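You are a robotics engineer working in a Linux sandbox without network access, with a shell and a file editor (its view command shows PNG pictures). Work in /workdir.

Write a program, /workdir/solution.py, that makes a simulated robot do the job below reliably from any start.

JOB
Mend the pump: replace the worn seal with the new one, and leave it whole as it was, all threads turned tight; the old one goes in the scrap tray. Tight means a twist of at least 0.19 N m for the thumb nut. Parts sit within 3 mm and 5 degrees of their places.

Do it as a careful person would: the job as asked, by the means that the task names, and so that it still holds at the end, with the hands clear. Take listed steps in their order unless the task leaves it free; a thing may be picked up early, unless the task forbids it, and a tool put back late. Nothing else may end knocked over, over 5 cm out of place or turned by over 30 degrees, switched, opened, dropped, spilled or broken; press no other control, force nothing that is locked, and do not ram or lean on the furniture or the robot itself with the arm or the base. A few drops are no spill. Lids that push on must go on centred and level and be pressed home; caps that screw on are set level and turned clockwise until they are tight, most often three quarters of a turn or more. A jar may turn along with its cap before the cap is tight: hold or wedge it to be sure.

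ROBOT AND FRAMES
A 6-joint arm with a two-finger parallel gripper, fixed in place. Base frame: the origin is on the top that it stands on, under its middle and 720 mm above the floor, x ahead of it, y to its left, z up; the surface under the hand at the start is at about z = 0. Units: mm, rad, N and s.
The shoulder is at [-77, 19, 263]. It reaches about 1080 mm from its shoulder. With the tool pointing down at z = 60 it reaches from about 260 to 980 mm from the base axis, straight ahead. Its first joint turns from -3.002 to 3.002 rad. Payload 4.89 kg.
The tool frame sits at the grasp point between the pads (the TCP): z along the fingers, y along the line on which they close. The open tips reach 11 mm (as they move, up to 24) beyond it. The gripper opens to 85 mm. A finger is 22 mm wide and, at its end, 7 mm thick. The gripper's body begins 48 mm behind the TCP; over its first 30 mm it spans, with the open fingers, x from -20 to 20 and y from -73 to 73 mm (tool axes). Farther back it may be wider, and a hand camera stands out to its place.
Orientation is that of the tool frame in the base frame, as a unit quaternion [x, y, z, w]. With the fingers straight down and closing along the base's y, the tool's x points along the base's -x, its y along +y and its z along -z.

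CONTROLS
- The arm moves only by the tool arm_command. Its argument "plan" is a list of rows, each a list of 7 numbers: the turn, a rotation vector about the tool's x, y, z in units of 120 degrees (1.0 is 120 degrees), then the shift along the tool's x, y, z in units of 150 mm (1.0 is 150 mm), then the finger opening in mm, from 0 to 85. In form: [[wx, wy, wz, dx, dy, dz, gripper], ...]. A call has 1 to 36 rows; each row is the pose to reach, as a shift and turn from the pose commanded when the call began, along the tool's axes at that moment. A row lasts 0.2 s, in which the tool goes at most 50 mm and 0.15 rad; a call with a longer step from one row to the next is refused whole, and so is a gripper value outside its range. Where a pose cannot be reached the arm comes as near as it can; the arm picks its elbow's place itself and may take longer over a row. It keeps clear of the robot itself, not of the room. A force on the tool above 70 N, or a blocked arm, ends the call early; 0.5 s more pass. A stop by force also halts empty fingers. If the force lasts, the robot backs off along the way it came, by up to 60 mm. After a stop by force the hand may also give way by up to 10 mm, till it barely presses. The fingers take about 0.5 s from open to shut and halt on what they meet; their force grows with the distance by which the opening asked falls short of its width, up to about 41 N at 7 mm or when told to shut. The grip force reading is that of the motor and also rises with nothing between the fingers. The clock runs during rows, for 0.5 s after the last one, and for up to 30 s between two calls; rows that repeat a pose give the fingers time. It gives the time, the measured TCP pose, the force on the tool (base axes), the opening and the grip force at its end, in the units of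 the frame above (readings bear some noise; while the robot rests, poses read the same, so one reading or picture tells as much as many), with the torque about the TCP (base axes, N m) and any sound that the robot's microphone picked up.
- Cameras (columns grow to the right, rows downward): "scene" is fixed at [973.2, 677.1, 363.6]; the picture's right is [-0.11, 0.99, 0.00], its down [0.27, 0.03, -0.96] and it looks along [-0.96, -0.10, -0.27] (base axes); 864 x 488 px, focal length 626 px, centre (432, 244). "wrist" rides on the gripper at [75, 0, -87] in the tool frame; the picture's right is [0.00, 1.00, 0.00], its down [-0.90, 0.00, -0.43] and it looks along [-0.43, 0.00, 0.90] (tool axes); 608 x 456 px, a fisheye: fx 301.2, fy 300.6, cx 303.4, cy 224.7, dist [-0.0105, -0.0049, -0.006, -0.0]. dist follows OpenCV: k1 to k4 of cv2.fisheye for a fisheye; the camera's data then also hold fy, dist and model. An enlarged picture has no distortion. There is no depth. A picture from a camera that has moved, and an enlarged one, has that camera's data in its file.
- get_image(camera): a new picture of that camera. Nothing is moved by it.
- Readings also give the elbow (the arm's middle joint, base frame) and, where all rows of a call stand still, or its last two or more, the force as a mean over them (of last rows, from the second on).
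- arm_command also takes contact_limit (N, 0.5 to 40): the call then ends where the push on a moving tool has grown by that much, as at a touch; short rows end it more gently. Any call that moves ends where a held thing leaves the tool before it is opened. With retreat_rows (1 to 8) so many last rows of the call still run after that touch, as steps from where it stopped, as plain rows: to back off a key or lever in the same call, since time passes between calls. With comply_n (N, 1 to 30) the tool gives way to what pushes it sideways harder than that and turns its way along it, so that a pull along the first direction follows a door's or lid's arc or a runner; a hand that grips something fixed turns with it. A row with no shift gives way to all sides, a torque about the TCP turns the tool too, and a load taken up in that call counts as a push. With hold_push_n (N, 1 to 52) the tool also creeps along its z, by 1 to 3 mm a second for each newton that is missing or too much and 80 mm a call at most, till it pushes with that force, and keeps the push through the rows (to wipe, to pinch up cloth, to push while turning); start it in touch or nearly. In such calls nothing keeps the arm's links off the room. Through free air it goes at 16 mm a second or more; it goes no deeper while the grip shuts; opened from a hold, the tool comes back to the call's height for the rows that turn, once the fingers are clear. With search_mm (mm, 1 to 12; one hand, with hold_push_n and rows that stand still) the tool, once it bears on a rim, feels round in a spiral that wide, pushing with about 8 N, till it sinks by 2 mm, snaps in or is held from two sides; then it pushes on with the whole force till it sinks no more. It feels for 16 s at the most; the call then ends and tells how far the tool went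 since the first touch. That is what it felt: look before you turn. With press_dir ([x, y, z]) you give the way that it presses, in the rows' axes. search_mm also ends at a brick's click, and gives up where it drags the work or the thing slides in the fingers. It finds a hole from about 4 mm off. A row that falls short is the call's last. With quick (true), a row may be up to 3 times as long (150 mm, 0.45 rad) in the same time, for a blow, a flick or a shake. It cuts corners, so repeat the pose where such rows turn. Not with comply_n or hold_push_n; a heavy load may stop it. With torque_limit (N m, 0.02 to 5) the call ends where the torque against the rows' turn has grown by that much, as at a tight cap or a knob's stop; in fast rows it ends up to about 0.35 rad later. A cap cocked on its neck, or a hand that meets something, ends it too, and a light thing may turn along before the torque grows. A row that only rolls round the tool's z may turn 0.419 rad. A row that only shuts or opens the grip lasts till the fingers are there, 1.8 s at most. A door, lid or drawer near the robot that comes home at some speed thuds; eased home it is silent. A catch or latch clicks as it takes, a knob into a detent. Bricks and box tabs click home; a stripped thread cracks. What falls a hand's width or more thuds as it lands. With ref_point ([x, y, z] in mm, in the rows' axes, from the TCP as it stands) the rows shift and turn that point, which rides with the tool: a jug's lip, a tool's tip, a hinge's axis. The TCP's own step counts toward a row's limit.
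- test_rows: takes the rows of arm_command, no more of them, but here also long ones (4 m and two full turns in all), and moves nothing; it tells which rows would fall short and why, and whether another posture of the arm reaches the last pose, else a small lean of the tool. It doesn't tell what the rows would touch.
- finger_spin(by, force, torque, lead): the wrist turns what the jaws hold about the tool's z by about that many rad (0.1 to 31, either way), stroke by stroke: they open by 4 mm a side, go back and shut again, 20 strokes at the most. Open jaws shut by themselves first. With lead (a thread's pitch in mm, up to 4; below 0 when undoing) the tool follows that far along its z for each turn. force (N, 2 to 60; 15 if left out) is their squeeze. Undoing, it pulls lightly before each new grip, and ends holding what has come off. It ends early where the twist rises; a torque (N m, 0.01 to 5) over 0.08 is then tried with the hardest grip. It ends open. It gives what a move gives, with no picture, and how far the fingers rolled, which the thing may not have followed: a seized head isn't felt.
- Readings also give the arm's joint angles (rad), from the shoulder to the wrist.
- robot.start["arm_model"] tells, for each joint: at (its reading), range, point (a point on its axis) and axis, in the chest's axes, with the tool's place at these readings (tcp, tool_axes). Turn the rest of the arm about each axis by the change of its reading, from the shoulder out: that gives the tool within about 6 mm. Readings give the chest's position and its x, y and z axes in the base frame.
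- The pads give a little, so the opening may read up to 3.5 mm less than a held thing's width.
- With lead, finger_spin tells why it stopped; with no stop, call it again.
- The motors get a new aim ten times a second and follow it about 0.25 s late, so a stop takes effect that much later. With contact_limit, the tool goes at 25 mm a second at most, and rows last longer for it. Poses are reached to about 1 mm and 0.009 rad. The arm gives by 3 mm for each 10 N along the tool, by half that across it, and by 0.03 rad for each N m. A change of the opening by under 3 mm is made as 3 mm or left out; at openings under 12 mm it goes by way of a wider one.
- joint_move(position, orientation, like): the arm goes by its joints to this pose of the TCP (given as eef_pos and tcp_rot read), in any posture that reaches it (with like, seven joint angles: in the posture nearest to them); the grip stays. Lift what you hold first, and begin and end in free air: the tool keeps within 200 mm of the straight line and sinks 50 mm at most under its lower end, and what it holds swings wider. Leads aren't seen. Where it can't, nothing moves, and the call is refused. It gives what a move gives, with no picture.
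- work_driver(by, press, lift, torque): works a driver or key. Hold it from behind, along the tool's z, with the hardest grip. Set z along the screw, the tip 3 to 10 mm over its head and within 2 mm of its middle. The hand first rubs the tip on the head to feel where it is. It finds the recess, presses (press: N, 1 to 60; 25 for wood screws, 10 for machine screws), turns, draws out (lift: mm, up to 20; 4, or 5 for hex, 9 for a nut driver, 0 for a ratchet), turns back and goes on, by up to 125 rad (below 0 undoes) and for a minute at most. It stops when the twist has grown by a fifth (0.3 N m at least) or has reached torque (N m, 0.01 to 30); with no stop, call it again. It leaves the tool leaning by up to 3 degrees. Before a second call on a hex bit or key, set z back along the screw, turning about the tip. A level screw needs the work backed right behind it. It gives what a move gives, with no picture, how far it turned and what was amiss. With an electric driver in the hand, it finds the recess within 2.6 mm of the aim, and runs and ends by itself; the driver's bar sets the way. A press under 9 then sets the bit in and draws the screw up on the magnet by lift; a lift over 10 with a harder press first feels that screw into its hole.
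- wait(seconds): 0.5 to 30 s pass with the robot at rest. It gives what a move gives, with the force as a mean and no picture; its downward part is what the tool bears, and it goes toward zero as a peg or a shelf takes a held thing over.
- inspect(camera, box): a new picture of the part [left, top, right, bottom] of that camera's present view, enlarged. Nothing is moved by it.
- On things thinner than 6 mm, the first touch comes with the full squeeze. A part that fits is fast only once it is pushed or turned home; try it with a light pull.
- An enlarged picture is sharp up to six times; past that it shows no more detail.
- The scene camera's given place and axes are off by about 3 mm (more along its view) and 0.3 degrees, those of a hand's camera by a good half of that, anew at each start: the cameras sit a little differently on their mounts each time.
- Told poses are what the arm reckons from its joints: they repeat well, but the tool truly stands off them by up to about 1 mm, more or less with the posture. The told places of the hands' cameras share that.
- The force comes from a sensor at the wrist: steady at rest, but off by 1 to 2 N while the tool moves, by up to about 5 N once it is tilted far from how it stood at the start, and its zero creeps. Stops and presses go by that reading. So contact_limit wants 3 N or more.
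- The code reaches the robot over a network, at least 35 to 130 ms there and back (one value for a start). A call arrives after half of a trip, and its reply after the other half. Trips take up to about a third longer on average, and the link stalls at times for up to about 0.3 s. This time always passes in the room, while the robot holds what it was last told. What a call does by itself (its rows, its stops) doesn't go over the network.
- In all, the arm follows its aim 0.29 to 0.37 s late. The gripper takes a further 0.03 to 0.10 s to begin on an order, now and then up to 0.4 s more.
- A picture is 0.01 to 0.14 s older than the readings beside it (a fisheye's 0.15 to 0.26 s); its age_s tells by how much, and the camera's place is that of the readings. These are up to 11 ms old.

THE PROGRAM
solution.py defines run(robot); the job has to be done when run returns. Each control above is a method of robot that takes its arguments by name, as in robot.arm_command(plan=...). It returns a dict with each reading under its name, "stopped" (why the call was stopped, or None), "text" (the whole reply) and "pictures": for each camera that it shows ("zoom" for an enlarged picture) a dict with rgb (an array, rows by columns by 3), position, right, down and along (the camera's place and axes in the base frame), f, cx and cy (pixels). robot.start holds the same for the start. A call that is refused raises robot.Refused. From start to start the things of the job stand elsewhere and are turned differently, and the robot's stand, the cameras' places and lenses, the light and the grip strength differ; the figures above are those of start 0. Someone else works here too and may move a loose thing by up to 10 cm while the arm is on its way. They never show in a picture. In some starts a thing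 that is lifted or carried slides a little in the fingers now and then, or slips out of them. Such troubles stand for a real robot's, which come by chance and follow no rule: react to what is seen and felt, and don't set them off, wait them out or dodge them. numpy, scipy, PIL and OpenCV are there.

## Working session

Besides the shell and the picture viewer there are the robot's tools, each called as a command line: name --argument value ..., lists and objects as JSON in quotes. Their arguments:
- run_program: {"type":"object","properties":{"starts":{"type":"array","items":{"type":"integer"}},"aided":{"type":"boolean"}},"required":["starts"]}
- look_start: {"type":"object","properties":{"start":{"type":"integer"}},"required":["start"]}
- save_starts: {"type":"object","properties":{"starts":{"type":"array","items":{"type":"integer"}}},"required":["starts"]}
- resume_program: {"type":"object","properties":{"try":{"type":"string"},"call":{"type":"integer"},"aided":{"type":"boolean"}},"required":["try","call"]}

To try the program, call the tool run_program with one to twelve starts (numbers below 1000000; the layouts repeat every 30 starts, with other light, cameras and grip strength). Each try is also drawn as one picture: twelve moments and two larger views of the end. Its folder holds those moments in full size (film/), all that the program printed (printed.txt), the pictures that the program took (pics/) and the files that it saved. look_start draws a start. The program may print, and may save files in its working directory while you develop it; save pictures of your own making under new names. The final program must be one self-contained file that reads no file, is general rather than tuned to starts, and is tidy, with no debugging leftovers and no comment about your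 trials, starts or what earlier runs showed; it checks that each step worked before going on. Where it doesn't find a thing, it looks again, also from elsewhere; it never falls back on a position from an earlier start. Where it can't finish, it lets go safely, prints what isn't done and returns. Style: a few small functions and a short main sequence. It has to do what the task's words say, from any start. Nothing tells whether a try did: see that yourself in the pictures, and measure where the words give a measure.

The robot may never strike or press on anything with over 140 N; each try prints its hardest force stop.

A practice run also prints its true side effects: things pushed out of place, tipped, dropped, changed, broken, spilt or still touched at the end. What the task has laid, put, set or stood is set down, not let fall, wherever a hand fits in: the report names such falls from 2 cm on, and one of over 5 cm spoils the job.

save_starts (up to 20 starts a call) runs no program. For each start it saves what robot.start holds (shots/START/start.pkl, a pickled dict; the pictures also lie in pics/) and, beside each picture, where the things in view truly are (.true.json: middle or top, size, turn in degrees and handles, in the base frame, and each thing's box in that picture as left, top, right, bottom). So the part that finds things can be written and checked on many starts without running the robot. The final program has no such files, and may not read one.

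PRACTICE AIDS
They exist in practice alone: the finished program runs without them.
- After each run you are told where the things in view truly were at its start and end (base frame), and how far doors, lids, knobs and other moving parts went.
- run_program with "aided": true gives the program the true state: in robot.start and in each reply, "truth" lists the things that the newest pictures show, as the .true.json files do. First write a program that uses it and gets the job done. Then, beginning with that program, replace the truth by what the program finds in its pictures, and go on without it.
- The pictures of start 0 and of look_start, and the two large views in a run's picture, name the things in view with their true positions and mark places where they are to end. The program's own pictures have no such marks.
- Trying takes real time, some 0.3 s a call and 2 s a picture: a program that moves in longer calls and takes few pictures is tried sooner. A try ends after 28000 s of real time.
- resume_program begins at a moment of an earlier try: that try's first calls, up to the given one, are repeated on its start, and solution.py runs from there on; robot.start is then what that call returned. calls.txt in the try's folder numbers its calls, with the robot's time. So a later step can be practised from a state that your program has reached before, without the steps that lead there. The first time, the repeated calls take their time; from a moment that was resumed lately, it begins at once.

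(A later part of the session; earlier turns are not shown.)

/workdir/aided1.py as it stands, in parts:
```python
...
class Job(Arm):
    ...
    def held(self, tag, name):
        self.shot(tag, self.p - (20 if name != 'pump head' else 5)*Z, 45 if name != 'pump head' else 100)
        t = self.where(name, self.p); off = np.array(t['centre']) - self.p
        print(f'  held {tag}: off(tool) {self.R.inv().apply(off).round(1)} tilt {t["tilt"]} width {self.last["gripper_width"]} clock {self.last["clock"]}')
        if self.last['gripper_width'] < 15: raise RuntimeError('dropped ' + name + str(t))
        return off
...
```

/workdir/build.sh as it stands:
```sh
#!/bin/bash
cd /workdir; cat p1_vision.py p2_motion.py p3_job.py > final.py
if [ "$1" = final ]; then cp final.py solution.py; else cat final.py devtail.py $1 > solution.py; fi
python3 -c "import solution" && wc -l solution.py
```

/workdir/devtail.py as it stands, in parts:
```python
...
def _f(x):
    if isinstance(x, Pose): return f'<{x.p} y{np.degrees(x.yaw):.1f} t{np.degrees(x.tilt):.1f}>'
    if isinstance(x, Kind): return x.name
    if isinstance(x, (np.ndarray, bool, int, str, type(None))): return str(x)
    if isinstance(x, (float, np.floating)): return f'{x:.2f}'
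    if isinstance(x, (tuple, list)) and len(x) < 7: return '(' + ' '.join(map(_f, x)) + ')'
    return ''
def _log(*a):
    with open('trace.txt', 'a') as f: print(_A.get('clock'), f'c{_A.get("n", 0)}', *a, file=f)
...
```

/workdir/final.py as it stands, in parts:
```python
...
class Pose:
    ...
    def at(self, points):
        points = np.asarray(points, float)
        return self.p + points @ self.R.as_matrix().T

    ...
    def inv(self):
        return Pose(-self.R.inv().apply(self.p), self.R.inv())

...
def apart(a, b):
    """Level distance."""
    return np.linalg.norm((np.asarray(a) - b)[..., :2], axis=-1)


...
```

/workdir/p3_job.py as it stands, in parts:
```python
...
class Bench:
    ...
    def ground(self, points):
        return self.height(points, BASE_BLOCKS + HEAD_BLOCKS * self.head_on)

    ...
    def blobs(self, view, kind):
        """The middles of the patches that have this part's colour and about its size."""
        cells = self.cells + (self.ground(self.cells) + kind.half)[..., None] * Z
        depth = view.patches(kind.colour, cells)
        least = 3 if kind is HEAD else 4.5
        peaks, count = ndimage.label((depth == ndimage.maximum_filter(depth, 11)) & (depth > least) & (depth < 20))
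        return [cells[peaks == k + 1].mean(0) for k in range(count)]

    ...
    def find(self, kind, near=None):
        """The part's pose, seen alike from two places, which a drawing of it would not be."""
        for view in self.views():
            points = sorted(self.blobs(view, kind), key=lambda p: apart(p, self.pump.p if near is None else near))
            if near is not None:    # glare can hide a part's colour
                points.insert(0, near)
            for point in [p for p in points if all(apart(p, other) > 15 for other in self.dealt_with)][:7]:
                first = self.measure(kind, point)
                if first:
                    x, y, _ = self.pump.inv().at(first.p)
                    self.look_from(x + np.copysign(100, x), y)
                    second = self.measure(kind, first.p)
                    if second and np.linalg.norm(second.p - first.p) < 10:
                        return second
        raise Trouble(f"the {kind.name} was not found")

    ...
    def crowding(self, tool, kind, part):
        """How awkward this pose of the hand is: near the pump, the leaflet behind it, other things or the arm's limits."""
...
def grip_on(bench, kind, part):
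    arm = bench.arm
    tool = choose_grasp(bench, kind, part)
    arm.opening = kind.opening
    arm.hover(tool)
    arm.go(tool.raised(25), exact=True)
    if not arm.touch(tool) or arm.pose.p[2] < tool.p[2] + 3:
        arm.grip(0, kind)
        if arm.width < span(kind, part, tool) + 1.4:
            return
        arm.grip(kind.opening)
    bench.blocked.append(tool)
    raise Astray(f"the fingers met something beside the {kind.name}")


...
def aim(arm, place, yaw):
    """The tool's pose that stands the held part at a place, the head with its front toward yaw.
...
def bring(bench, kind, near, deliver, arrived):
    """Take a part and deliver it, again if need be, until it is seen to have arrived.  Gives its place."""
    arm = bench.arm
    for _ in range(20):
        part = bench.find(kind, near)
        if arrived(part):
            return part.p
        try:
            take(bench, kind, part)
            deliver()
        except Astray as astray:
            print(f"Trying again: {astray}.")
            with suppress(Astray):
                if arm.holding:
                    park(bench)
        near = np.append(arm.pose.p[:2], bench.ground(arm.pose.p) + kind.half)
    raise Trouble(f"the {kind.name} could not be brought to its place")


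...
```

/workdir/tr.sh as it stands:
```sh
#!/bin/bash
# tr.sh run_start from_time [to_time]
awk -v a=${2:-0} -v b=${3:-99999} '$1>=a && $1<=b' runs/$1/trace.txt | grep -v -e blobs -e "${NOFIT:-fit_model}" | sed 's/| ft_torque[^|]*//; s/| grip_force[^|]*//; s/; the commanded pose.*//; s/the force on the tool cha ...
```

```bash
cd /workdir && cat > ed.py <<'E'
def edit(f, pairs):
    s=open(f).read()
    for a,b in pairs:
        assert s.count(a)==1,(a,s.count(a))
        s=s.replace(a,b)
    open(f,'w').write(s)
E
python3 - <<'E'
from ed import edit
edit('p3_job.py',[
('''            points = sorted(self.blobs(view, kind), key=lambda p: apart(p, self.pump.p if near is None else near))
            if near is not None:    # glare can hide a part's colour
                points.insert(0, near)
''','''            points = sorted(self.blobs(view, kind), key=lambda p: apart(p, self.pump.p if near is None else near))
            if near is not None:    # glare can hide a part's colour
                points.insert(sum(apart(p, near) < 20 for p in points), near)
'''),
('''        near = np.append(arm.pose.p[:2], bench.ground(arm.pose.p) + kind.half)
''','''        near = arm.pose.at(kind.grip * Z)
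        near[2] = bench.ground(near) + kind.half
'''),
('''    arm = bench.arm
    stud = min(bench.studs''','''    arm, bench.left = bench.arm, None
    stud = min(bench.studs'''),
])
d=open('devtail.py').read()
d+='''_pk = park
def park(bench):
    arm, kind = bench.arm, bench.arm.holding
    if arm.pose.tilt < 2.5:
        here = np.append(arm.pose.at(arm.held.p)[:2], kind.half); tool = aim(arm, here, arm.pose.yaw)
        _log('in place?', _f(tool), f'{bench.crowding(tool, kind, here):.1f}', bench.pump.inv().at(here))
    return _pk(bench)
'''
open('devtail.py','w').write(d)
E
./build.sh
```

```text
1045 solution.py
```

run_program --starts '[106,107,108,110,112,114,115,116,119,127,125,130]'

```text
start 106: the program ran to its end; ended at 1080 s after 688 calls; force stops 0; side effects: none; picture: runs/026_start106/film.png
truly, at the start (base frame, mm): new seal middle [203.0, 537.0, 6.0], turned -4.0 degrees; pump head middle [269.0, 651.0, 62.0], turned 45.0 degrees; thumb nut middle [249.0, 631.0, 82.0], turned 45.0 degrees; thumb nut middle [289.0, 670.0, 82.0], turned 45.0 degrees; scrap top [438.0, 792.0, 4.0], turned 42.0 degrees; seal rest middle [156.0, 481.0, 7.0], turned 49.0 degrees; bleed screw middle [-73.0, 366.0, 23.0], turned 45.0 degrees; vacuum gauge middle [-16.0, 309.0, 27.0], turned 45.0 degrees; red cartridge middle [-137.0, 342.0, 46.0], turned 45.0 degrees; leaflet middle [129.0, 816.0, 133.0], turned 45.0 degrees; yellow cartridge middle [-105.0, 310.0, 46.0], turned 45.0 degrees; green cartridge middle [-72.0, 277.0, 46.0], turned 45.0 degrees; blue cartridge middle [-40.0, 245.0, 46.0], turned 45.0 degrees; fittings holder middle [-88.0, 293.0, 8.0], turned 45.0 degrees; yellow stopcock middle [-174.0, 301.0, 23.0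], turned 45.0 degrees; blue stopcock middle [-142.0, 269.0, 23.0], turned 45.0 degrees
truly, at the end (base frame, mm): pump head middle [268.0, 650.0, 62.0], turned 45.0 degrees; thumb nut middle [249.0, 631.0, 82.0], turned 27.0 degrees; thumb nut middle [289.0, 670.0, 82.0], turned -68.0 degrees; worn seal middle [440.0, 793.0, 10.0], turned 90.0 degrees; scrap top [438.0, 792.0, 4.0], turned 42.0 degrees; leaflet middle [129.0, 816.0, 133.0], turned 45.0 degrees; seal rest middle [156.0, 481.0, 7.0], turned 49.0 degrees; scrap tray middle [438.0, 792.0, 11.0], turned 42.0 degrees
Trying again: the thumb nut is not in the fingers.
Trying again: the thumb nut is not in the fingers.
Trying again: the thumb nut is not in the fingers.
Trying again: the thumb nut is not in the fingers.
Trying again: the thumb nut sits askew in the fingers.
Trying again: the thumb nut sits askew in the fingers.
Trying again: the thumb nut sits askew in the fingers.
Trying again: the thumb nut sits askew in the fingers.
Trying again: the thumb nut is not in the fingers.
Trying again: the thumb nut is stuck.
Trying again: the thumb nut sits askew in the fingers.
Trying again: the thumb nut sits askew in the fingers.
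The pump is mended.

start 107: the program ran to its end; ended at 748 s after 448 calls; force stops 0; side effects: none; picture: runs/026_start107/film.png
truly, at the start (base frame, mm): new seal middle [224.0, 545.0, 6.0], turned 44.0 degrees; pump head middle [233.0, 686.0, 62.0], turned 45.0 degrees; thumb nut middle [214.0, 666.0, 82.0], turned 45.0 degrees; thumb nut middle [253.0, 706.0, 82.0], turned 45.0 degrees; scrap top [403.0, 827.0, 4.0], turned 42.0 degrees; leaflet middle [30.0, 790.0, 133.0], turned 56.0 degrees; seal rest middle [120.0, 516.0, 7.0], turned 49.0 degrees; bleed screw middle [-108.0, 401.0, 23.0], turned 45.0 degrees; red cartridge middle [-173.0, 378.0, 46.0], turned 45.0 degrees; vacuum gauge middle [-52.0, 344.0, 27.0], turned 45.0 degrees; yellow cartridge middle [-140.0, 345.0, 46.0], turned 45.0 degrees; green cartridge middle [-107.0, 313.0, 46.0], turned 45.0 degrees; fittings holder middle [-124.0, 329.0, 8.0], turned 45.0 degrees; blue cartridge middle [-75.0, 280.0, 46.0], turned 45.0 degrees; yellow stopcock middle [-209.0, 337.0, 23.0], turned 45.0 degrees; blue stopcock middle [-177.0, 304.0, 23.0], turned 45.0 degrees
truly, at the end (base frame, mm): pump head middle [233.0, 686.0, 62.0], turned 46.0 degrees; thumb nut middle [214.0, 666.0, 82.0], turned 68.0 degrees; thumb nut middle [253.0, 706.0, 82.0], turned -12.0 degrees; worn seal middle [402.0, 831.0, 10.0], turned 0.0 degrees; scrap top [403.0, 827.0, 4.0], turned 42.0 degrees; leaflet middle [30.0, 790.0, 133.0], turned 56.0 degrees; seal rest middle [120.0, 516.0, 7.0], turned 49.0 degrees; scrap tray middle [403.0, 827.0, 11.0], turned 42.0 degrees
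Trying again: the thumb nut is not in the fingers.
The pump is mended.

start 108: the program ran to its end; ended at 727 s after 433 calls; force stops 0; side effects: none; picture: runs/026_start108/film.png
truly, at the start (base frame, mm): new seal middle [382.0, 533.0, 6.0], turned 6.0 degrees; pump head middle [198.0, 580.0, 62.0], turned 45.0 degrees; thumb nut middle [178.0, 560.0, 82.0], turned 45.0 degrees; thumb nut middle [218.0, 600.0, 82.0], turned 45.0 degrees; scrap top [368.0, 721.0, 4.0], turned 42.0 degrees; leaflet middle [-64.0, 681.0, 133.0], turned 41.0 degrees; red cartridge middle [-208.0, 272.0, 46.0], turned 45.0 degrees; bleed screw middle [-144.0, 295.0, 23.0], turned 45.0 degrees; yellow cartridge middle [-175.0, 239.0, 46.0], turned 45.0 degrees; vacuum gauge middle [-87.0, 238.0, 27.0], turned 45.0 degrees; green cartridge middle [-143.0, 206.0, 46.0], turned 45.0 degrees
truly, at the end (base frame, mm): pump head middle [198.0, 580.0, 62.0], turned 45.0 degrees; thumb nut middle [178.0, 560.0, 82.0], turned 63.0 degrees; thumb nut middle [218.0, 600.0, 82.0], turned -29.0 degrees; worn seal middle [368.0, 721.0, 10.0], turned 90.0 degrees; scrap top [368.0, 721.0, 4.0], turned 42.0 degrees; leaflet middle [-64.0, 681.0, 133.0], turned 41.0 degrees; seal rest middle [85.0, 410.0, 7.0], turned 49.0 degrees; scrap tray middle [368.0, 721.0, 11.0], turned 42.0 degrees
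The pump is mended.

start 110: the program ran to its end; ended at 732 s after 444 calls; force stops 0; side effects: none; picture: runs/026_start110/film.png
truly, at the start (base frame, mm): new seal middle [358.0, 480.0, 6.0], turned -18.0 degrees; pump head middle [233.0, 615.0, 62.0], turned 45.0 degrees; thumb nut middle [214.0, 595.0, 82.0], turned 45.0 degrees; thumb nut middle [253.0, 635.0, 82.0], turned 45.0 degrees; scrap top [403.0, 757.0, 4.0], turned 42.0 degrees; leaflet middle [59.0, 769.0, 133.0], turned 35.0 degrees; bleed screw middle [-108.0, 330.0, 23.0], turned 45.0 degrees; red cartridge middle [-173.0, 307.0, 46.0], turned 45.0 degrees; seal rest middle [120.0, 445.0, 7.0], turned 49.0 degrees; yellow cartridge middle [-140.0, 274.0, 46.0], turned 45.0 degrees; vacuum gauge middle [-52.0, 274.0, 27.0], turned 45.0 degrees; green cartridge middle [-107.0, 242.0, 46.0], turned 45.0 degrees; blue cartridge middle [-75.0, 209.0, 46.0], turned 45.0 degrees; fittings holder middle [-124.0, 258.0, 8.0], turned 45.0 degrees; yellow stopcock middle [-209.0, 266.0, 23.0], turned 45.0 degrees; blue stopcock middle [-177.0, 234.0, 23.0], turned 45.0 degrees
truly, at the end (base frame, mm): pump head middle [234.0, 616.0, 62.0], turned 45.0 degrees; thumb nut middle [253.0, 635.0, 82.0], turned -24.0 degrees; thumb nut middle [214.0, 595.0, 82.0], turned 59.0 degrees; worn seal middle [403.0, 757.0, 10.0], turned 0.0 degrees; scrap top [403.0, 757.0, 4.0], turned 42.0 degrees; leaflet middle [59.0, 769.0, 133.0], turned 35.0 degrees; seal rest middle [120.0, 445.0, 7.0], turned 49.0 degrees; scrap tray middle [403.0, 757.0, 11.0], turned 42.0 degrees
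Trying again: the thumb nut is not in the fingers.
The pump is mended.

start 112: the program ran to its end; ended at 711 s after 425 calls; force stops 0; side effects: none; picture: runs/026_start112/film.png
truly, at the start (base frame, mm): new seal middle [323.0, 767.0, 6.0], turned 58.0 degrees; pump head middle [269.0, 651.0, 62.0], turned 45.0 degrees; thumb nut middle [249.0, 631.0, 82.0], turned 45.0 degrees; thumb nut middle [289.0, 670.0, 82.0], turned 45.0 degrees; scrap top [438.0, 792.0, 4.0], turned 42.0 degrees; seal rest middle [156.0, 481.0, 7.0], turned 49.0 degrees; bleed screw middle [-73.0, 366.0, 23.0], turned 45.0 degrees; vacuum gauge middle [-16.0, 309.0, 27.0], turned 45.0 degrees; leaflet middle [77.0, 820.0, 133.0], turned 42.0 degrees; yellow cartridge middle [-105.0, 310.0, 46.0], turned 45.0 degrees; red cartridge middle [-137.0, 342.0, 46.0], turned 45.0 degrees; green cartridge middle [-72.0, 277.0, 46.0], turned 45.0 degrees; blue cartridge middle [-40.0, 245.0, 46.0], turned 45.0 degrees; fittings holder middle [-88.0, 293.0, 8.0], turned 45.0 degrees; blue stopcock middle [-142.0, 269.0, 23.0], turned 45.0 degrees; yellow stopcock middle [-174.0, 301.0, 23.0], turned 45.0 degrees
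truly, at the end (base frame, mm): pump head middle [269.0, 651.0, 62.0], turned 45.0 degrees; thumb nut middle [249.0, 631.0, 82.0], turned 60.0 degrees; thumb nut middle [289.0, 670.0, 82.0], turned -27.0 degrees; worn seal middle [440.0, 792.0, 10.0], turned 90.0 degrees; scrap top [438.0, 792.0, 4.0], turned 42.0 degrees; leaflet middle [77.0, 820.0, 133.0], turned 42.0 degrees; seal rest middle [156.0, 481.0, 7.0], turned 49.0 degrees; scrap tray middle [438.0, 792.0, 11.0], turned 42.0 degrees
The pump is mended.

start 114: the program ran to its end; ended at 696 s after 428 calls; force stops 0; side effects: none; picture: runs/026_start114/film.png
truly, at the start (base frame, mm): new seal middle [438.0, 585.0, 6.0], turned 175.0 degrees; pump head middle [233.0, 615.0, 62.0], turned 45.0 degrees; thumb nut middle [214.0, 595.0, 82.0], turned 45.0 degrees; thumb nut middle [253.0, 635.0, 82.0], turned 45.0 degrees; scrap top [403.0, 757.0, 4.0], turned 42.0 degrees; leaflet middle [86.0, 778.0, 133.0], turned 64.0 degrees; seal rest middle [120.0, 445.0, 7.0], turned 49.0 degrees; bleed screw middle [-108.0, 330.0, 23.0], turned 45.0 degrees
truly, at the end (base frame, mm): pump head middle [234.0, 616.0, 62.0], turned 45.0 degrees; thumb nut middle [214.0, 595.0, 82.0], turned 54.0 degrees; thumb nut middle [253.0, 635.0, 82.0], turned -30.0 degrees; worn seal middle [405.0, 756.0, 10.0], turned 90.0 degrees; scrap top [403.0, 757.0, 4.0], turned 42.0 degrees; leaflet middle [86.0, 778.0, 133.0], turned 64.0 degrees; seal rest middle [120.0, 445.0, 7.0], turned 49.0 degrees; scrap tray middle [403.0, 757.0, 11.0], turned 42.0 degrees
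The pump is mended.

start 115: the program ran to its end; ended at 687 s after 426 calls; force stops 0; side effects: none; picture: runs/026_start115/film.png
truly, at the start (base frame, mm): new seal middle [214.0, 543.0, 6.0], turned -123.0 degrees; pump head middle [233.0, 686.0, 62.0], turned 45.0 degrees; thumb nut middle [214.0, 666.0, 82.0], turned 45.0 degrees; thumb nut middle [253.0, 706.0, 82.0], turned 45.0 degrees; scrap top [403.0, 827.0, 4.0], turned 42.0 degrees; seal rest middle [120.0, 516.0, 7.0], turned 49.0 degrees
truly, at the end (base frame, mm): pump head middle [233.0, 686.0, 62.0], turned 45.0 degrees; thumb nut middle [214.0, 666.0, 82.0], turned -33.0 degrees; thumb nut middle [253.0, 706.0, 82.0], turned 50.0 degrees; worn seal middle [404.0, 828.0, 10.0], turned 0.0 degrees; scrap top [403.0, 827.0, 4.0], turned 42.0 degrees; leaflet middle [98.0, 918.0, 133.0], turned 46.0 degrees; seal rest middle [120.0, 516.0, 7.0], turned 49.0 degrees; scrap tray middle [403.0, 827.0, 11.0], turned 42.0 degrees
The pump is mended.

start 116: the program ran to its end; ended at 321 s after 182 calls; force stops 1, the hardest at 77 N; side effects: none; picture: runs/026_start116/film.png
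truly, at the start (base frame, mm): new seal middle [284.0, 652.0, 6.0], turned 3.0 degrees; pump head middle [163.0, 615.0, 62.0], turned 45.0 degrees; thumb nut middle [143.0, 595.0, 82.0], turned 45.0 degrees; thumb nut middle [182.0, 635.0, 82.0], turned 45.0 degrees; scrap top [332.0, 757.0, 4.0], turned 42.0 degrees
truly, at the end (base frame, mm): new seal middle [284.0, 652.0, 6.0], turned 3.0 degrees; pump head middle [343.0, 545.0, 12.0], turned 45.0 degrees; thumb nut middle [255.0, 524.0, 8.0], turned 34.0 degrees; thumb nut middle [247.0, 457.0, 8.0], turned 37.0 degrees; worn seal middle [163.0, 615.0, 56.0], turned 45.0 degrees; scrap top [332.0, 757.0, 4.0], turned 42.0 degrees; leaflet middle [19.0, 800.0, 133.0], turned 42.0 degrees; seal rest middle [50.0, 445.0, 7.0], turned 49.0 degrees; scrap tray middle [332.0, 757.0, 11.0], turned 42.0 degrees
Trying again: the worn seal is not in the fingers.
Stopped: the arm met something on its way.  Not done: worn seal in the scrap tray, new seal on, head on, nuts on and tight.

start 119: the program ran to its end; ended at 706 s after 426 calls; force stops 0; side effects: none; picture: runs/026_start119/film.png
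truly, at the start (base frame, mm): new seal middle [59.0, 581.0, 6.0], turned 6.0 degrees; pump head middle [233.0, 686.0, 62.0], turned 45.0 degrees; thumb nut middle [214.0, 666.0, 82.0], turned 45.0 degrees; thumb nut middle [253.0, 706.0, 82.0], turned 45.0 degrees; scrap top [403.0, 827.0, 4.0], turned 42.0 degrees; bleed screw middle [-108.0, 401.0, 23.0], turned 45.0 degrees; red cartridge middle [-173.0, 378.0, 46.0], turned 45.0 degrees; seal rest middle [120.0, 516.0, 7.0], turned 49.0 degrees; yellow cartridge middle [-140.0, 345.0, 46.0], turned 45.0 degrees; vacuum gauge middle [-52.0, 344.0, 27.0], turned 45.0 degrees; green cartridge middle [-107.0, 313.0, 46.0], turned 45.0 degrees; leaflet middle [79.0, 896.0, 133.0], turned 41.0 degrees; blue cartridge middle [-75.0, 280.0, 46.0], turned 45.0 degrees; fittings holder middle [-124.0, 329.0, 8.0], turned 45.0 degrees; yellow stopcock middle [-209.0, 337.0, 23.0], turned 45.0 degrees; blue stopcock middle [-177.0, 304.0, 23.0], turned 45.0 degrees
truly, at the end (base frame, mm): pump head middle [233.0, 685.0, 62.0], turned 45.0 degrees; thumb nut middle [214.0, 666.0, 82.0], turned 60.0 degrees; thumb nut middle [253.0, 706.0, 82.0], turned -9.0 degrees; worn seal middle [404.0, 828.0, 10.0], turned 0.0 degrees; scrap top [403.0, 827.0, 4.0], turned 42.0 degrees; leaflet middle [79.0, 896.0, 133.0], turned 41.0 degrees; seal rest middle [120.0, 516.0, 7.0], turned 49.0 degrees; scrap tray middle [403.0, 827.0, 11.0], turned 42.0 degrees
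Trying again: the thumb nut is not in the fingers.
The pump is mended.

start 127: the program ran to its end; ended at 745 s after 427 calls; force stops 0; side effects: none; picture: runs/026_start127/film.png
truly, at the start (base frame, mm): new seal middle [158.0, 568.0, 6.0], turned -97.0 degrees; pump head middle [198.0, 651.0, 62.0], turned 45.0 degrees; thumb nut middle [178.0, 631.0, 82.0], turned 45.0 degrees; thumb nut middle [218.0, 670.0, 82.0], turned 45.0 degrees; scrap top [368.0, 792.0, 4.0], turned 42.0 degrees; seal rest middle [85.0, 481.0, 7.0], turned 49.0 degrees; leaflet middle [-48.0, 708.0, 133.0], turned 55.0 degrees; vacuum gauge middle [-87.0, 309.0, 27.0], turned 45.0 degrees; bleed screw middle [-144.0, 366.0, 23.0], turned 45.0 degrees; blue cartridge middle [-110.0, 245.0, 46.0], turned 45.0 degrees
truly, at the end (base frame, mm): pump head middle [199.0, 650.0, 62.0], turned 45.0 degrees; thumb nut middle [178.0, 631.0, 82.0], turned 63.0 degrees; thumb nut middle [218.0, 670.0, 82.0], turned -21.0 degrees; worn seal middle [368.0, 793.0, 10.0], turned 90.0 degrees; scrap top [368.0, 792.0, 4.0], turned 42.0 degrees; leaflet middle [-48.0, 708.0, 133.0], turned 55.0 degrees; seal rest middle [85.0, 481.0, 7.0], turned 49.0 degrees; scrap tray middle [368.0, 792.0, 11.0], turned 42.0 degrees
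The pump is mended.

start 125: the program ran to its end; ended at 727 s after 438 calls; force stops 0; side effects: none; picture: runs/026_start125/film.png
truly, at the start (base frame, mm): new seal middle [310.0, 557.0, 6.0], turned 114.0 degrees; pump head middle [269.0, 651.0, 62.0], turned 45.0 degrees; thumb nut middle [249.0, 631.0, 82.0], turned 45.0 degrees; thumb nut middle [289.0, 670.0, 82.0], turned 45.0 degrees; scrap top [438.0, 792.0, 4.0], turned 42.0 degrees; red cartridge middle [-137.0, 342.0, 46.0], turned 45.0 degrees; bleed screw middle [-73.0, 366.0, 23.0], turned 45.0 degrees; yellow cartridge middle [-105.0, 310.0, 46.0], turned 45.0 degrees; green cartridge middle [-72.0, 277.0, 46.0], turned 45.0 degrees; vacuum gauge middle [-16.0, 309.0, 27.0], turned 45.0 degrees; yellow stopcock middle [-174.0, 301.0, 23.0], turned 45.0 degrees; blue cartridge middle [-40.0, 245.0, 46.0], turned 45.0 degrees; blue stopcock middle [-142.0, 269.0, 23.0], turned 45.0 degrees; fittings holder middle [-88.0, 293.0, 8.0], turned 45.0 degrees; red stopcock middle [-109.0, 236.0, 23.0], turned 45.0 degrees; green stopcock middle [-77.0, 204.0, 23.0], turned 45.0 degrees
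truly, at the end (base frame, mm): pump head middle [268.0, 650.0, 62.0], turned 45.0 degrees; thumb nut middle [289.0, 670.0, 82.0], turned -32.0 degrees; thumb nut middle [249.0, 631.0, 82.0], turned 9.0 degrees; worn seal middle [439.0, 793.0, 10.0], turned 90.0 degrees; scrap top [438.0, 792.0, 4.0], turned 42.0 degrees; leaflet middle [76.0, 828.0, 133.0], turned 49.0 degrees; seal rest middle [156.0, 481.0, 7.0], turned 49.0 degrees; scrap tray middle [438.0, 792.0, 11.0], turned 42.0 degrees
Trying again: the thumb nut is not in the fingers.
The pump is mended.

start 130: the program ran to its end; ended at 788 s after 447 calls; force stops 0; side effects: none; picture: runs/026_start130/film.png
truly, at the start (base frame, mm): new seal middle [160.0, 595.0, 6.0], turned -12.0 degrees; pump head middle [269.0, 651.0, 62.0], turned 45.0 degrees; thumb nut middle [249.0, 631.0, 82.0], turned 45.0 degrees; thumb nut middle [288.0, 670.0, 82.0], turned 45.0 degrees; scrap top [438.0, 792.0, 4.0], turned 42.0 degrees; seal rest middle [156.0, 481.0, 7.0], turned 49.0 degrees; leaflet middle [80.0, 752.0, 133.0], turned 46.0 degrees; scrap tray middle [438.0, 792.0, 11.0], turned 42.0 degrees
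truly, at the end (base frame, mm): pump head middle [269.0, 651.0, 62.0], turned 45.0 degrees; thumb nut middle [249.0, 631.0, 82.0], turned -30.0 degrees; thumb nut middle [288.0, 670.0, 82.0], turned 40.0 degrees; worn seal middle [439.0, 792.0, 10.0], turned 0.0 degrees; scrap top [438.0, 792.0, 4.0], turned 42.0 degrees; leaflet middle [80.0, 752.0, 133.0], turned 46.0 degrees; seal rest middle [156.0, 481.0, 7.0], turned 49.0 degrees; scrap tray middle [438.0, 792.0, 11.0], turned 42.0 degrees
Trying again: the thumb nut is not in the fingers.
The pump is mended.
```

```bash
cd /workdir; NOFIT=xxx ./tr.sh 026_start116 280; echo; ./tr.sh 026_start106 440 1000 | grep -v -e grip_on -e "seat RAISED" -e bring | cut -c1-150; ls runs/026_start116/pics/*.png | tail -9 | awk -F/ '{print $4}' | tr '\n' ' '
```

```text
282.5 c130    ! eef_pos: [343.2, 544.9, 21.7] | ft_force: [0.3, -0.2, -2.2] | w: 76.0 | stopped in row 16: touch
285.2 c132 set_down  [343.7 544.4  -0. ] -> None 
288.8 c134 fit_model -> (<[342.7 544.2  13.8] y44.8 t0.8> 0.93) 
292.9 c136 fit_model -> (<[343.4 544.4  13.9] y44.9 t0.5> 0.92) 
292.9 c136 find  pump head [343.4 544.9  12. ] -> <[343.4 544.4  13.9] y44.9 t0.5> 
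292.9 c136 bring  pump head [162.7 615.2  62. ]   -> [343.4 544.4  13.9] 
297.6 c138 fit_model -> (<[162.9 614.4  55.2] y-0.0 t0.7> 0.76) 
301.8 c140 fit_model -> (<[163.1 614.3  55.5] y0.0 t0.8> 0.78) 
301.8 c140 find  worn seal [162.7 615.2  55.5] -> <[163.1 614.3  55.5] y0.0 t0.8> 
304.7 c141 spot_tray   -> [330.5 756.8   4. ] 
304.7 c141 choose_grasp  worn seal <[163.1 614.3  55.5] y0.0 t0.8> -> <[163.1 614.3  75.5] y-90.0 t180.0> 
314.5 c146 grip_on  worn seal <[163.1 614.3  55.5] y0.0 t0.8> -> None 
316.3 c147    ! eef_pos: [162.6, 614.5, 86.5] | ft_force: [0.1, 0.0, -2.0] | w: 9.2 | stopped in row 6: touch
317.4 c148    ! eef_pos: [163.0, 614.7, 92.2] | ft_force: [-1.3, -3.8, 12.3] | w: 0.0 | stops so far: 1, the hardest at 77 N | stopped in row 2: the force on the tool passed its limit at 77 
317.4 c148 find RAISED the arm met something on its way
317.4 c148 bring RAISED the arm met something on its way

443.3 c220    ! eef_pos: [345.1, 543.4, 47.1] | ft_force: [-0.6, -0.2, -0.8] | w: 0.0 | stopped in row 6: the held thing left the tool
452.8 c225 find  thumb nut [345.2 543.4   7.5] -> <[353.7 537.8   7.1] y-0.2 t1.1> 
452.8 c225 choose_grasp  thumb nut <[353.7 537.8   7.5] y-0.2 t1.1> -> <[353.7 537.8  27. ] y-0.0 t180.0> 
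466.5 c232 look_in_hand -> None lean 0.9 w 24.4
472.3 c235 look_in_hand -> None lean 0.8 w 24.4
477.3 c238    ! eef_pos: [249.0, 630.6, 107.6] | ft_force: [0.2, -1.0, 1.0] | w: 24.4 | stopped in row 6: touch
477.3 c238 seat  [248.7 630.6  87.7] -0.79 84.00 -> None err [-0.   0.2 -0. ]
550.0 c269    ! eef_pos: [248.8, 630.4, 101.7] | ft_force: [0.0, -1.3, 0.4] | w: 24.4 | stopped in row 33: the torque grew by the amount asked
555.2 c273 zero -0.01
563.0 c282 final_twist  [248.7 630.6   0. ] 81.71 -> True twist 0.33
573.3 c288 find  thumb nut [248.6 630.6  81.5] -> <[248.6 630.7  81. ] y-1.2 t1.3> 
581.5 c292 find  thumb nut [384.6 598.2   4.8] -> <[384.3 598.5   4.9] y-1.5 t0.4> 
581.5 c292 choose_grasp  thumb nut <[384.3 598.5   7.5] y-1.5 t0.4> -> <[384.3 598.5  27. ] y-120.0 t180.0> 
594.3 c298    ! eef_pos: [384.4, 598.1, 46.4] | ft_force: [-0.5, -0.5, -0.6] | w: 0.0 | stopped in row 5: the held thing left the tool
604.2 c303 find  thumb nut [384.5 598.1   7.5] -> <[385.9 598.    5.9] y0.6 t0.7> 
604.2 c303 choose_grasp  thumb nut <[385.9 598.    7.5] y0.6 t0.7> -> <[385.9 598.   27. ] y-105.0 t180.0> 
618.3 c310 look_in_hand -> None lean 0.9 w 24.8
620.3 c311    ! eef_pos: [385.6, 597.6, 99.8] | ft_force: [-0.7, -0.3, -0.5] | w: 0.0 | stopped in row 3: the held thing left the tool
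628.7 c316 find  thumb nut [385.7 597.5   7.5] -> <[401.7 593.9  17.1] y71.2 t90.4> 
628.7 c316 choose_grasp  thumb nut <[401.7 593.9  12.5] y71.2 t90.4> -> <[412.6 589.9  25.7] y160.0 t135.0> 
646.0 c324 look_in_hand -> None lean 42.8 w 24.1
646.0 c324 in place? <[385.  600.   20.5] y160.4 t137.2> 109.4 [  54.  -132.9    7.5]
650.8 c326    ! eef_pos: [385.0, 566.2, 125.0] | ft_force: [-0.6, -0.6, -0.4] | w: 0.0 | heard: thud | stopped in row 9: the held thing left the tool
650.8 c326 set_down RAISED the thumb nut is not in the fingers
662.7 c331 find  thumb nut [378.6 574.9   7.5] -> <[320.9 617.1  10.7] y3.3 t27.7> 
662.7 c331 choose_grasp  thumb nut <[320.9 617.1  12.4] y3.3 t27.7> -> <[325.7 612.1  31.9] y-46.4 t180.0> 
676.1 c338 look_in_hand -> None lean 152.4 w 24.4
685.9 c342    ! eef_pos: [356.8, 562.0, 27.7] | ft_force: [-0.1, 0.8, 0.0] | w: 24.4 | stopped in row 14: touch
688.4 c344 set_down  [360.4 558.4   0. ] -> None 
738.4 c368 find  thumb nut [363.9 555.5   7.5] -> <[360.2 558.    6.5] y0.7 t179.3> 
738.4 c368 choose_grasp  thumb nut <[360.2 558.    7.5] y0.7 t179.3> -> <[363.2 569.2  25.7] y-105.0 t135.0> 
753.3 c375 look_in_hand -> None lean 137.4 w 24.1
753.3 c375 in place? <[355.4 542.6  18.4] y-105.1 t134.2> 11.2 [  -0.1 -129.3    7.5]
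766.7 c380    ! eef_pos: [328.8, 514.7, 24.5] | ft_force: [-0.4, -0.4, -0.8] | w: 24.1 | stopped in row 12: touch
769.2 c382 set_down  [312.2 510.4   0. ] -> None 
778.6 c386 find  thumb nut [315.  511.6   7.5] -> <[312.4 502.9  13.2] y-74.1 t89.8> 
778.6 c386 choose_grasp  thumb nut <[312.4 502.9  12.4] y-74.1 t89.8> -> <[301.3 499.9  25.8] y15.2 t135.1> 
793.0 c393 look_in_hand -> None lean 42.4 w 24.1
793.0 c393 in place? <[330.1 507.4  21.1] y15.1 t137.6> 5.8 [ -72.2 -136.3    7.5]
803.2 c397    ! eef_pos: [376.7, 562.9, 25.0] | ft_force: [-1.1, -0.6, -0.8] | w: 24.1 | stopped in row 13: touch
805.7 c399 set_down  [360.4 558.4   0. ] -> None 
814.5 c403 find  thumb nut [364.1 559.6   7.5] -> <[363.6 558.9   5.8] y-0.6 t0.9> 
814.5 c403 choose_grasp  thumb nut <[363.6 558.9   7.5] y-0.6 t0.9> -> <[363.6 558.9  27. ] y-90.0 t180.0> 
828.0 c410 look_in_hand -> None lean 0.9 w 24.4
832.3 c412    ! eef_pos: [292.9, 664.4, 124.7] | ft_force: [-0.8, -1.0, -0.6] | w: 0.0 | heard: thud | stopped in row 7: the held thing left the tool
839.8 c416 find  thumb nut [292.6 664.5  81.5] -> <[290.9 657.7  90. ] y45.0 t90.3> 
839.8 c416 choose_grasp  thumb nut <[290.9 657.7  86.4] y45.0 t90.3> -> <[290.9 657.7 105.9] y-135.2 t180.0> 
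852.8 c422    ! eef_pos: [283.7, 664.8, 106.1] | ft_force: [-1.1, 0.3, -0.5] | w: 5.6 | stopped in row 4: touch
866.6 c429 find  thumb nut [283.3 665.3  81.5] -> <[322.2 648.2  26.6] y-46.0 t90.7> 
866.6 c429 choose_grasp  thumb nut <[322.2 648.2  22.5] y-46.0 t90.7> -> <[330.4 640.   35.7] y-45.4 t135.0> 
879.4 c436 look_in_hand -> None lean 0.0 w 14.8
879.4 c436 in place? <[321.3 649.2  25.9] y-45.3 t180.0> 55.7 [ 36.5 -38.6   7.5]
889.2 c440    ! eef_pos: [360.1, 558.6, 29.8] | ft_force: [-0.1, -0.2, 0.1] | w: 14.8 | stopped in row 14: touch
891.8 c442 set_down  [360.4 558.4   0. ] -> None 
898.1 c446 find  thumb nut [359.8 558.4   7.5] -> <[360.2 556.3  14.5] y-71.1 t88.5> 
898.1 c446 choose_grasp  thumb nut <[360.2 556.3  12.6] y-71.1 t88.5> -> <[371.2 559.4  25.9] y15.7 t135.7> 
912.5 c453 look_in_hand -> None lean -40.5 w 24.1
912.5 c453 in place? <[348.4 552.4  19.8] y15.9 t139.5> 9.6 [  -1.7 -131.9    7.5]
924.7 c457    ! eef_pos: [416.9, 590.4, 25.3] | ft_force: [-0.4, 0.6, -0.6] | w: 24.1 | stopped in row 13: touch
927.2 c459 set_down  [419.8 578.2   0. ] -> None 
935.7 c463 find  thumb nut [419.9 577.9   7.5] -> <[424.  578.2   5.8] y0.5 t1.0> 
935.7 c463 choose_grasp  thumb nut <[424.  578.2   7.5] y0.5 t1.0> -> <[424.  578.2  27. ] y-105.0 t180.0> 
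949.5 c470 look_in_hand -> None lean 0.9 w 24.4
955.7 c473 look_in_hand -> None lean 0.5 w 24.4
960.5 c476    ! eef_pos: [288.4, 670.3, 107.1] | ft_force: [0.0, -0.8, 0.1] | w: 24.4 | stopped in row 6: touch
960.5 c476 seat  [288.3 670.2  87.7] -0.79 84.00 -> None err [-0.1  0.   0. ]
182_zoom.png 191_wrist.png 193_zoom.png 196_zoom.png 198_wrist.png 200_zoom.png 204_zoom.png 206_wrist.png 207_wrist.png 
```

```bash
cd /workdir && cat build.sh && wc -l p1_vision.py p2_motion.py p3_job.py && cat p2_motion.py
```

```text
#!/bin/bash
cd /workdir; cat p1_vision.py p2_motion.py p3_job.py > final.py
if [ "$1" = final ]; then cp final.py solution.py; else cat final.py devtail.py $1 > solution.py; fi
python3 -c "import solution" && wc -l solution.py
  334 p1_vision.py
  109 p2_motion.py
  546 p3_job.py
  989 total


# ---------------------------------------------------------------- the arm

WRIST_END = 2.8         # the wrist rolls between this angle and its negative
WRIST_BACK, REACH = 240.0, 945.0    # the wrist's distance behind the TCP, and at most from the base's axis
HOVER, OUTLOOK = 125.0, 300.0    # the TCP's heights for carrying over the pump and for looking around


def down(p, yaw):
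    """The tool pointing down with its camera toward yaw; it leans outward where that would be out of reach."""
    p = np.asarray(p, float)
    lean = np.arcsin(np.clip((apart(p, 0) + 0.2 * p[2] - REACH) / WRIST_BACK, 0, 0.6))
    return Pose(p, turn(lean * np.cross(heading(azimuth(p)), Z)) * turn(yaw * Z) * turn(np.pi * X))


@cache
def hand_outline(opening):
    """Points on the fingers, the gripper and its camera, in the tool's frame."""
    pad, tip = opening / 2, np.interp(opening, [25, 35, 50, 76, 85], [24, 23, 21, 14.5, 11])
    slices = [(0, 11, pad + 7, tip), (0, 11, pad + 13, tip - 20), (0, 14, pad + 27, -20), (0, 20, 73, -50),
              (18, 74, 22, -78), (25, 78, 40, -105), (0, 45, 45, -150)]
    return np.concatenate([outline(rectangle(x, y), z, step=5)[:, 0] + middle * X for middle, x, y, z in slices])


class Arm:
    """Moves, grips and pictures.  While it holds a part, each move checks that the part is still there."""

    def __init__(self, robot):
        self.robot, self.opening, self.gripped = robot, 85.0, 0.0
        self.holding = self.held = None     # the kind of part in the fingers, and its pose in the tool's frame
        self.note(robot.start)
        self.lens = robot.start["pictures"]["wrist"]
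        self.mount = self.pose.inv() * View(self.lens).camera

    def note(self, reply):
        self.pose = Pose(np.array(reply["eef_pos"], float), Rot.from_quat(reply["tcp_rot"]))
        self.wrist, self.width = reply["joint angles"][-1], reply["gripper_width"]
        self.twist = reply["ft_torque"][2]
        return reply

    def send(self, rows, **limits):
        """Run rows of (turn, shift).  Tells whether the call was stopped."""
        plan = [[float(v) for v in (*w / np.radians(120), *d / 150, self.opening)] for w, d in rows]
        stopped = self.note(self.robot.arm_command(plan=plan, **limits))["stopped"]
        if self.holding and self.width < max(self.gripped - 5, 5):
            kind, self.holding = self.holding, None
            raise Astray(f"the {kind.name} is not in the fingers")
        return bool(stopped)

    def move(self, goal, step, **limits):
        """Go straight to a pose, rolling the way that the wrist allows.  Tells whether it was stopped."""
        for _ in range(20):
            coming = self.wrist + wrap(azimuth(goal.p) - azimuth(self.pose.p))
            roll = wrap(coming + self.pose.yaw - goal.yaw) - coming
            lean = (self.pose.R.inv() * goal.R * turn(-roll * Z)).as_rotvec()
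            roll = np.clip(coming + roll, -2.95, 2.95) - coming
            shift = self.pose.inv().at(goal.p)
            count = int(max(np.linalg.norm(shift) / step, (abs(roll) + np.linalg.norm(lean)) / 0.14)) + 1
            shares = np.minimum(np.arange(1, min(count + 1, 20) + 1) / count, 1)
            if self.send([((turn(s * lean) * turn(s * roll * Z)).as_rotvec(), s * shift) for s in shares], **limits):
                return True
            if shares[-1] == 1:
                break
        if np.linalg.norm(goal.p - self.pose.p) > 12:
            raise Trouble("a place is out of reach")
        return False

    def go(self, goal, exact=False):
        for _ in range(2 if exact else 1):
            if self.move(goal, 20 if self.holding else 40):
                raise Trouble("the arm met something on its way")

    def rise(self, height):
        if self.pose.p[2] < height - 3:
            self.go(self.pose.raised(height - self.pose.p[2]))

    def hover(self, goal):
        """Go up and across, till the tool is above a pose."""
        self.rise(HOVER)
        self.go(goal.raised(max(HOVER - goal.p[2], 0)))

    def touch(self, goal, step=2):
        """Creep toward a pose.  Tells whether something stopped the tool."""
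        return self.move(goal, step, contact_limit=5)

    def grip(self, opening, kind=None):
        self.opening, self.holding, self.gripped = opening, kind, 0.0
        self.send([(0 * Z, 0 * Z)])
        self.gripped = self.width

    def roll(self, angle, lead=0.0, step=0.4, about=0 * Z, **limits):
        """Roll about a line along the tool through this point of it, following a thread with that lead."""
        angles = np.linspace(0, angle, int(abs(angle) / step) + 2)[1:]
        return self.send([(a * Z, about - turn(a * Z).apply(about) + a / (2 * np.pi) * lead * Z) for a in angles], **limits)

    def look(self):
        reply = self.robot.get_image(camera="wrist")
        return View(reply["pictures"]["wrist"], self.pose * self.mount)

    def zoom(self, point, radius):
        """An enlarged picture of what lies around a point."""
        self.note(self.robot.wait(seconds=0.5))
        whole = View(self.lens, self.pose * self.mount)
        size = whole.rgb.shape[1::-1]
        half = np.clip(radius * whole.pixels_per_mm(point), size[0] / 12, min(size) / 2)
        middle = np.clip(whole.project(point), half, size - half)
        reply = self.robot.inspect(camera="wrist", box=[int(v) for v in (*middle - half, *middle + half)])
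        return View(reply["pictures"]["zoom"], self.pose * self.mount)
```

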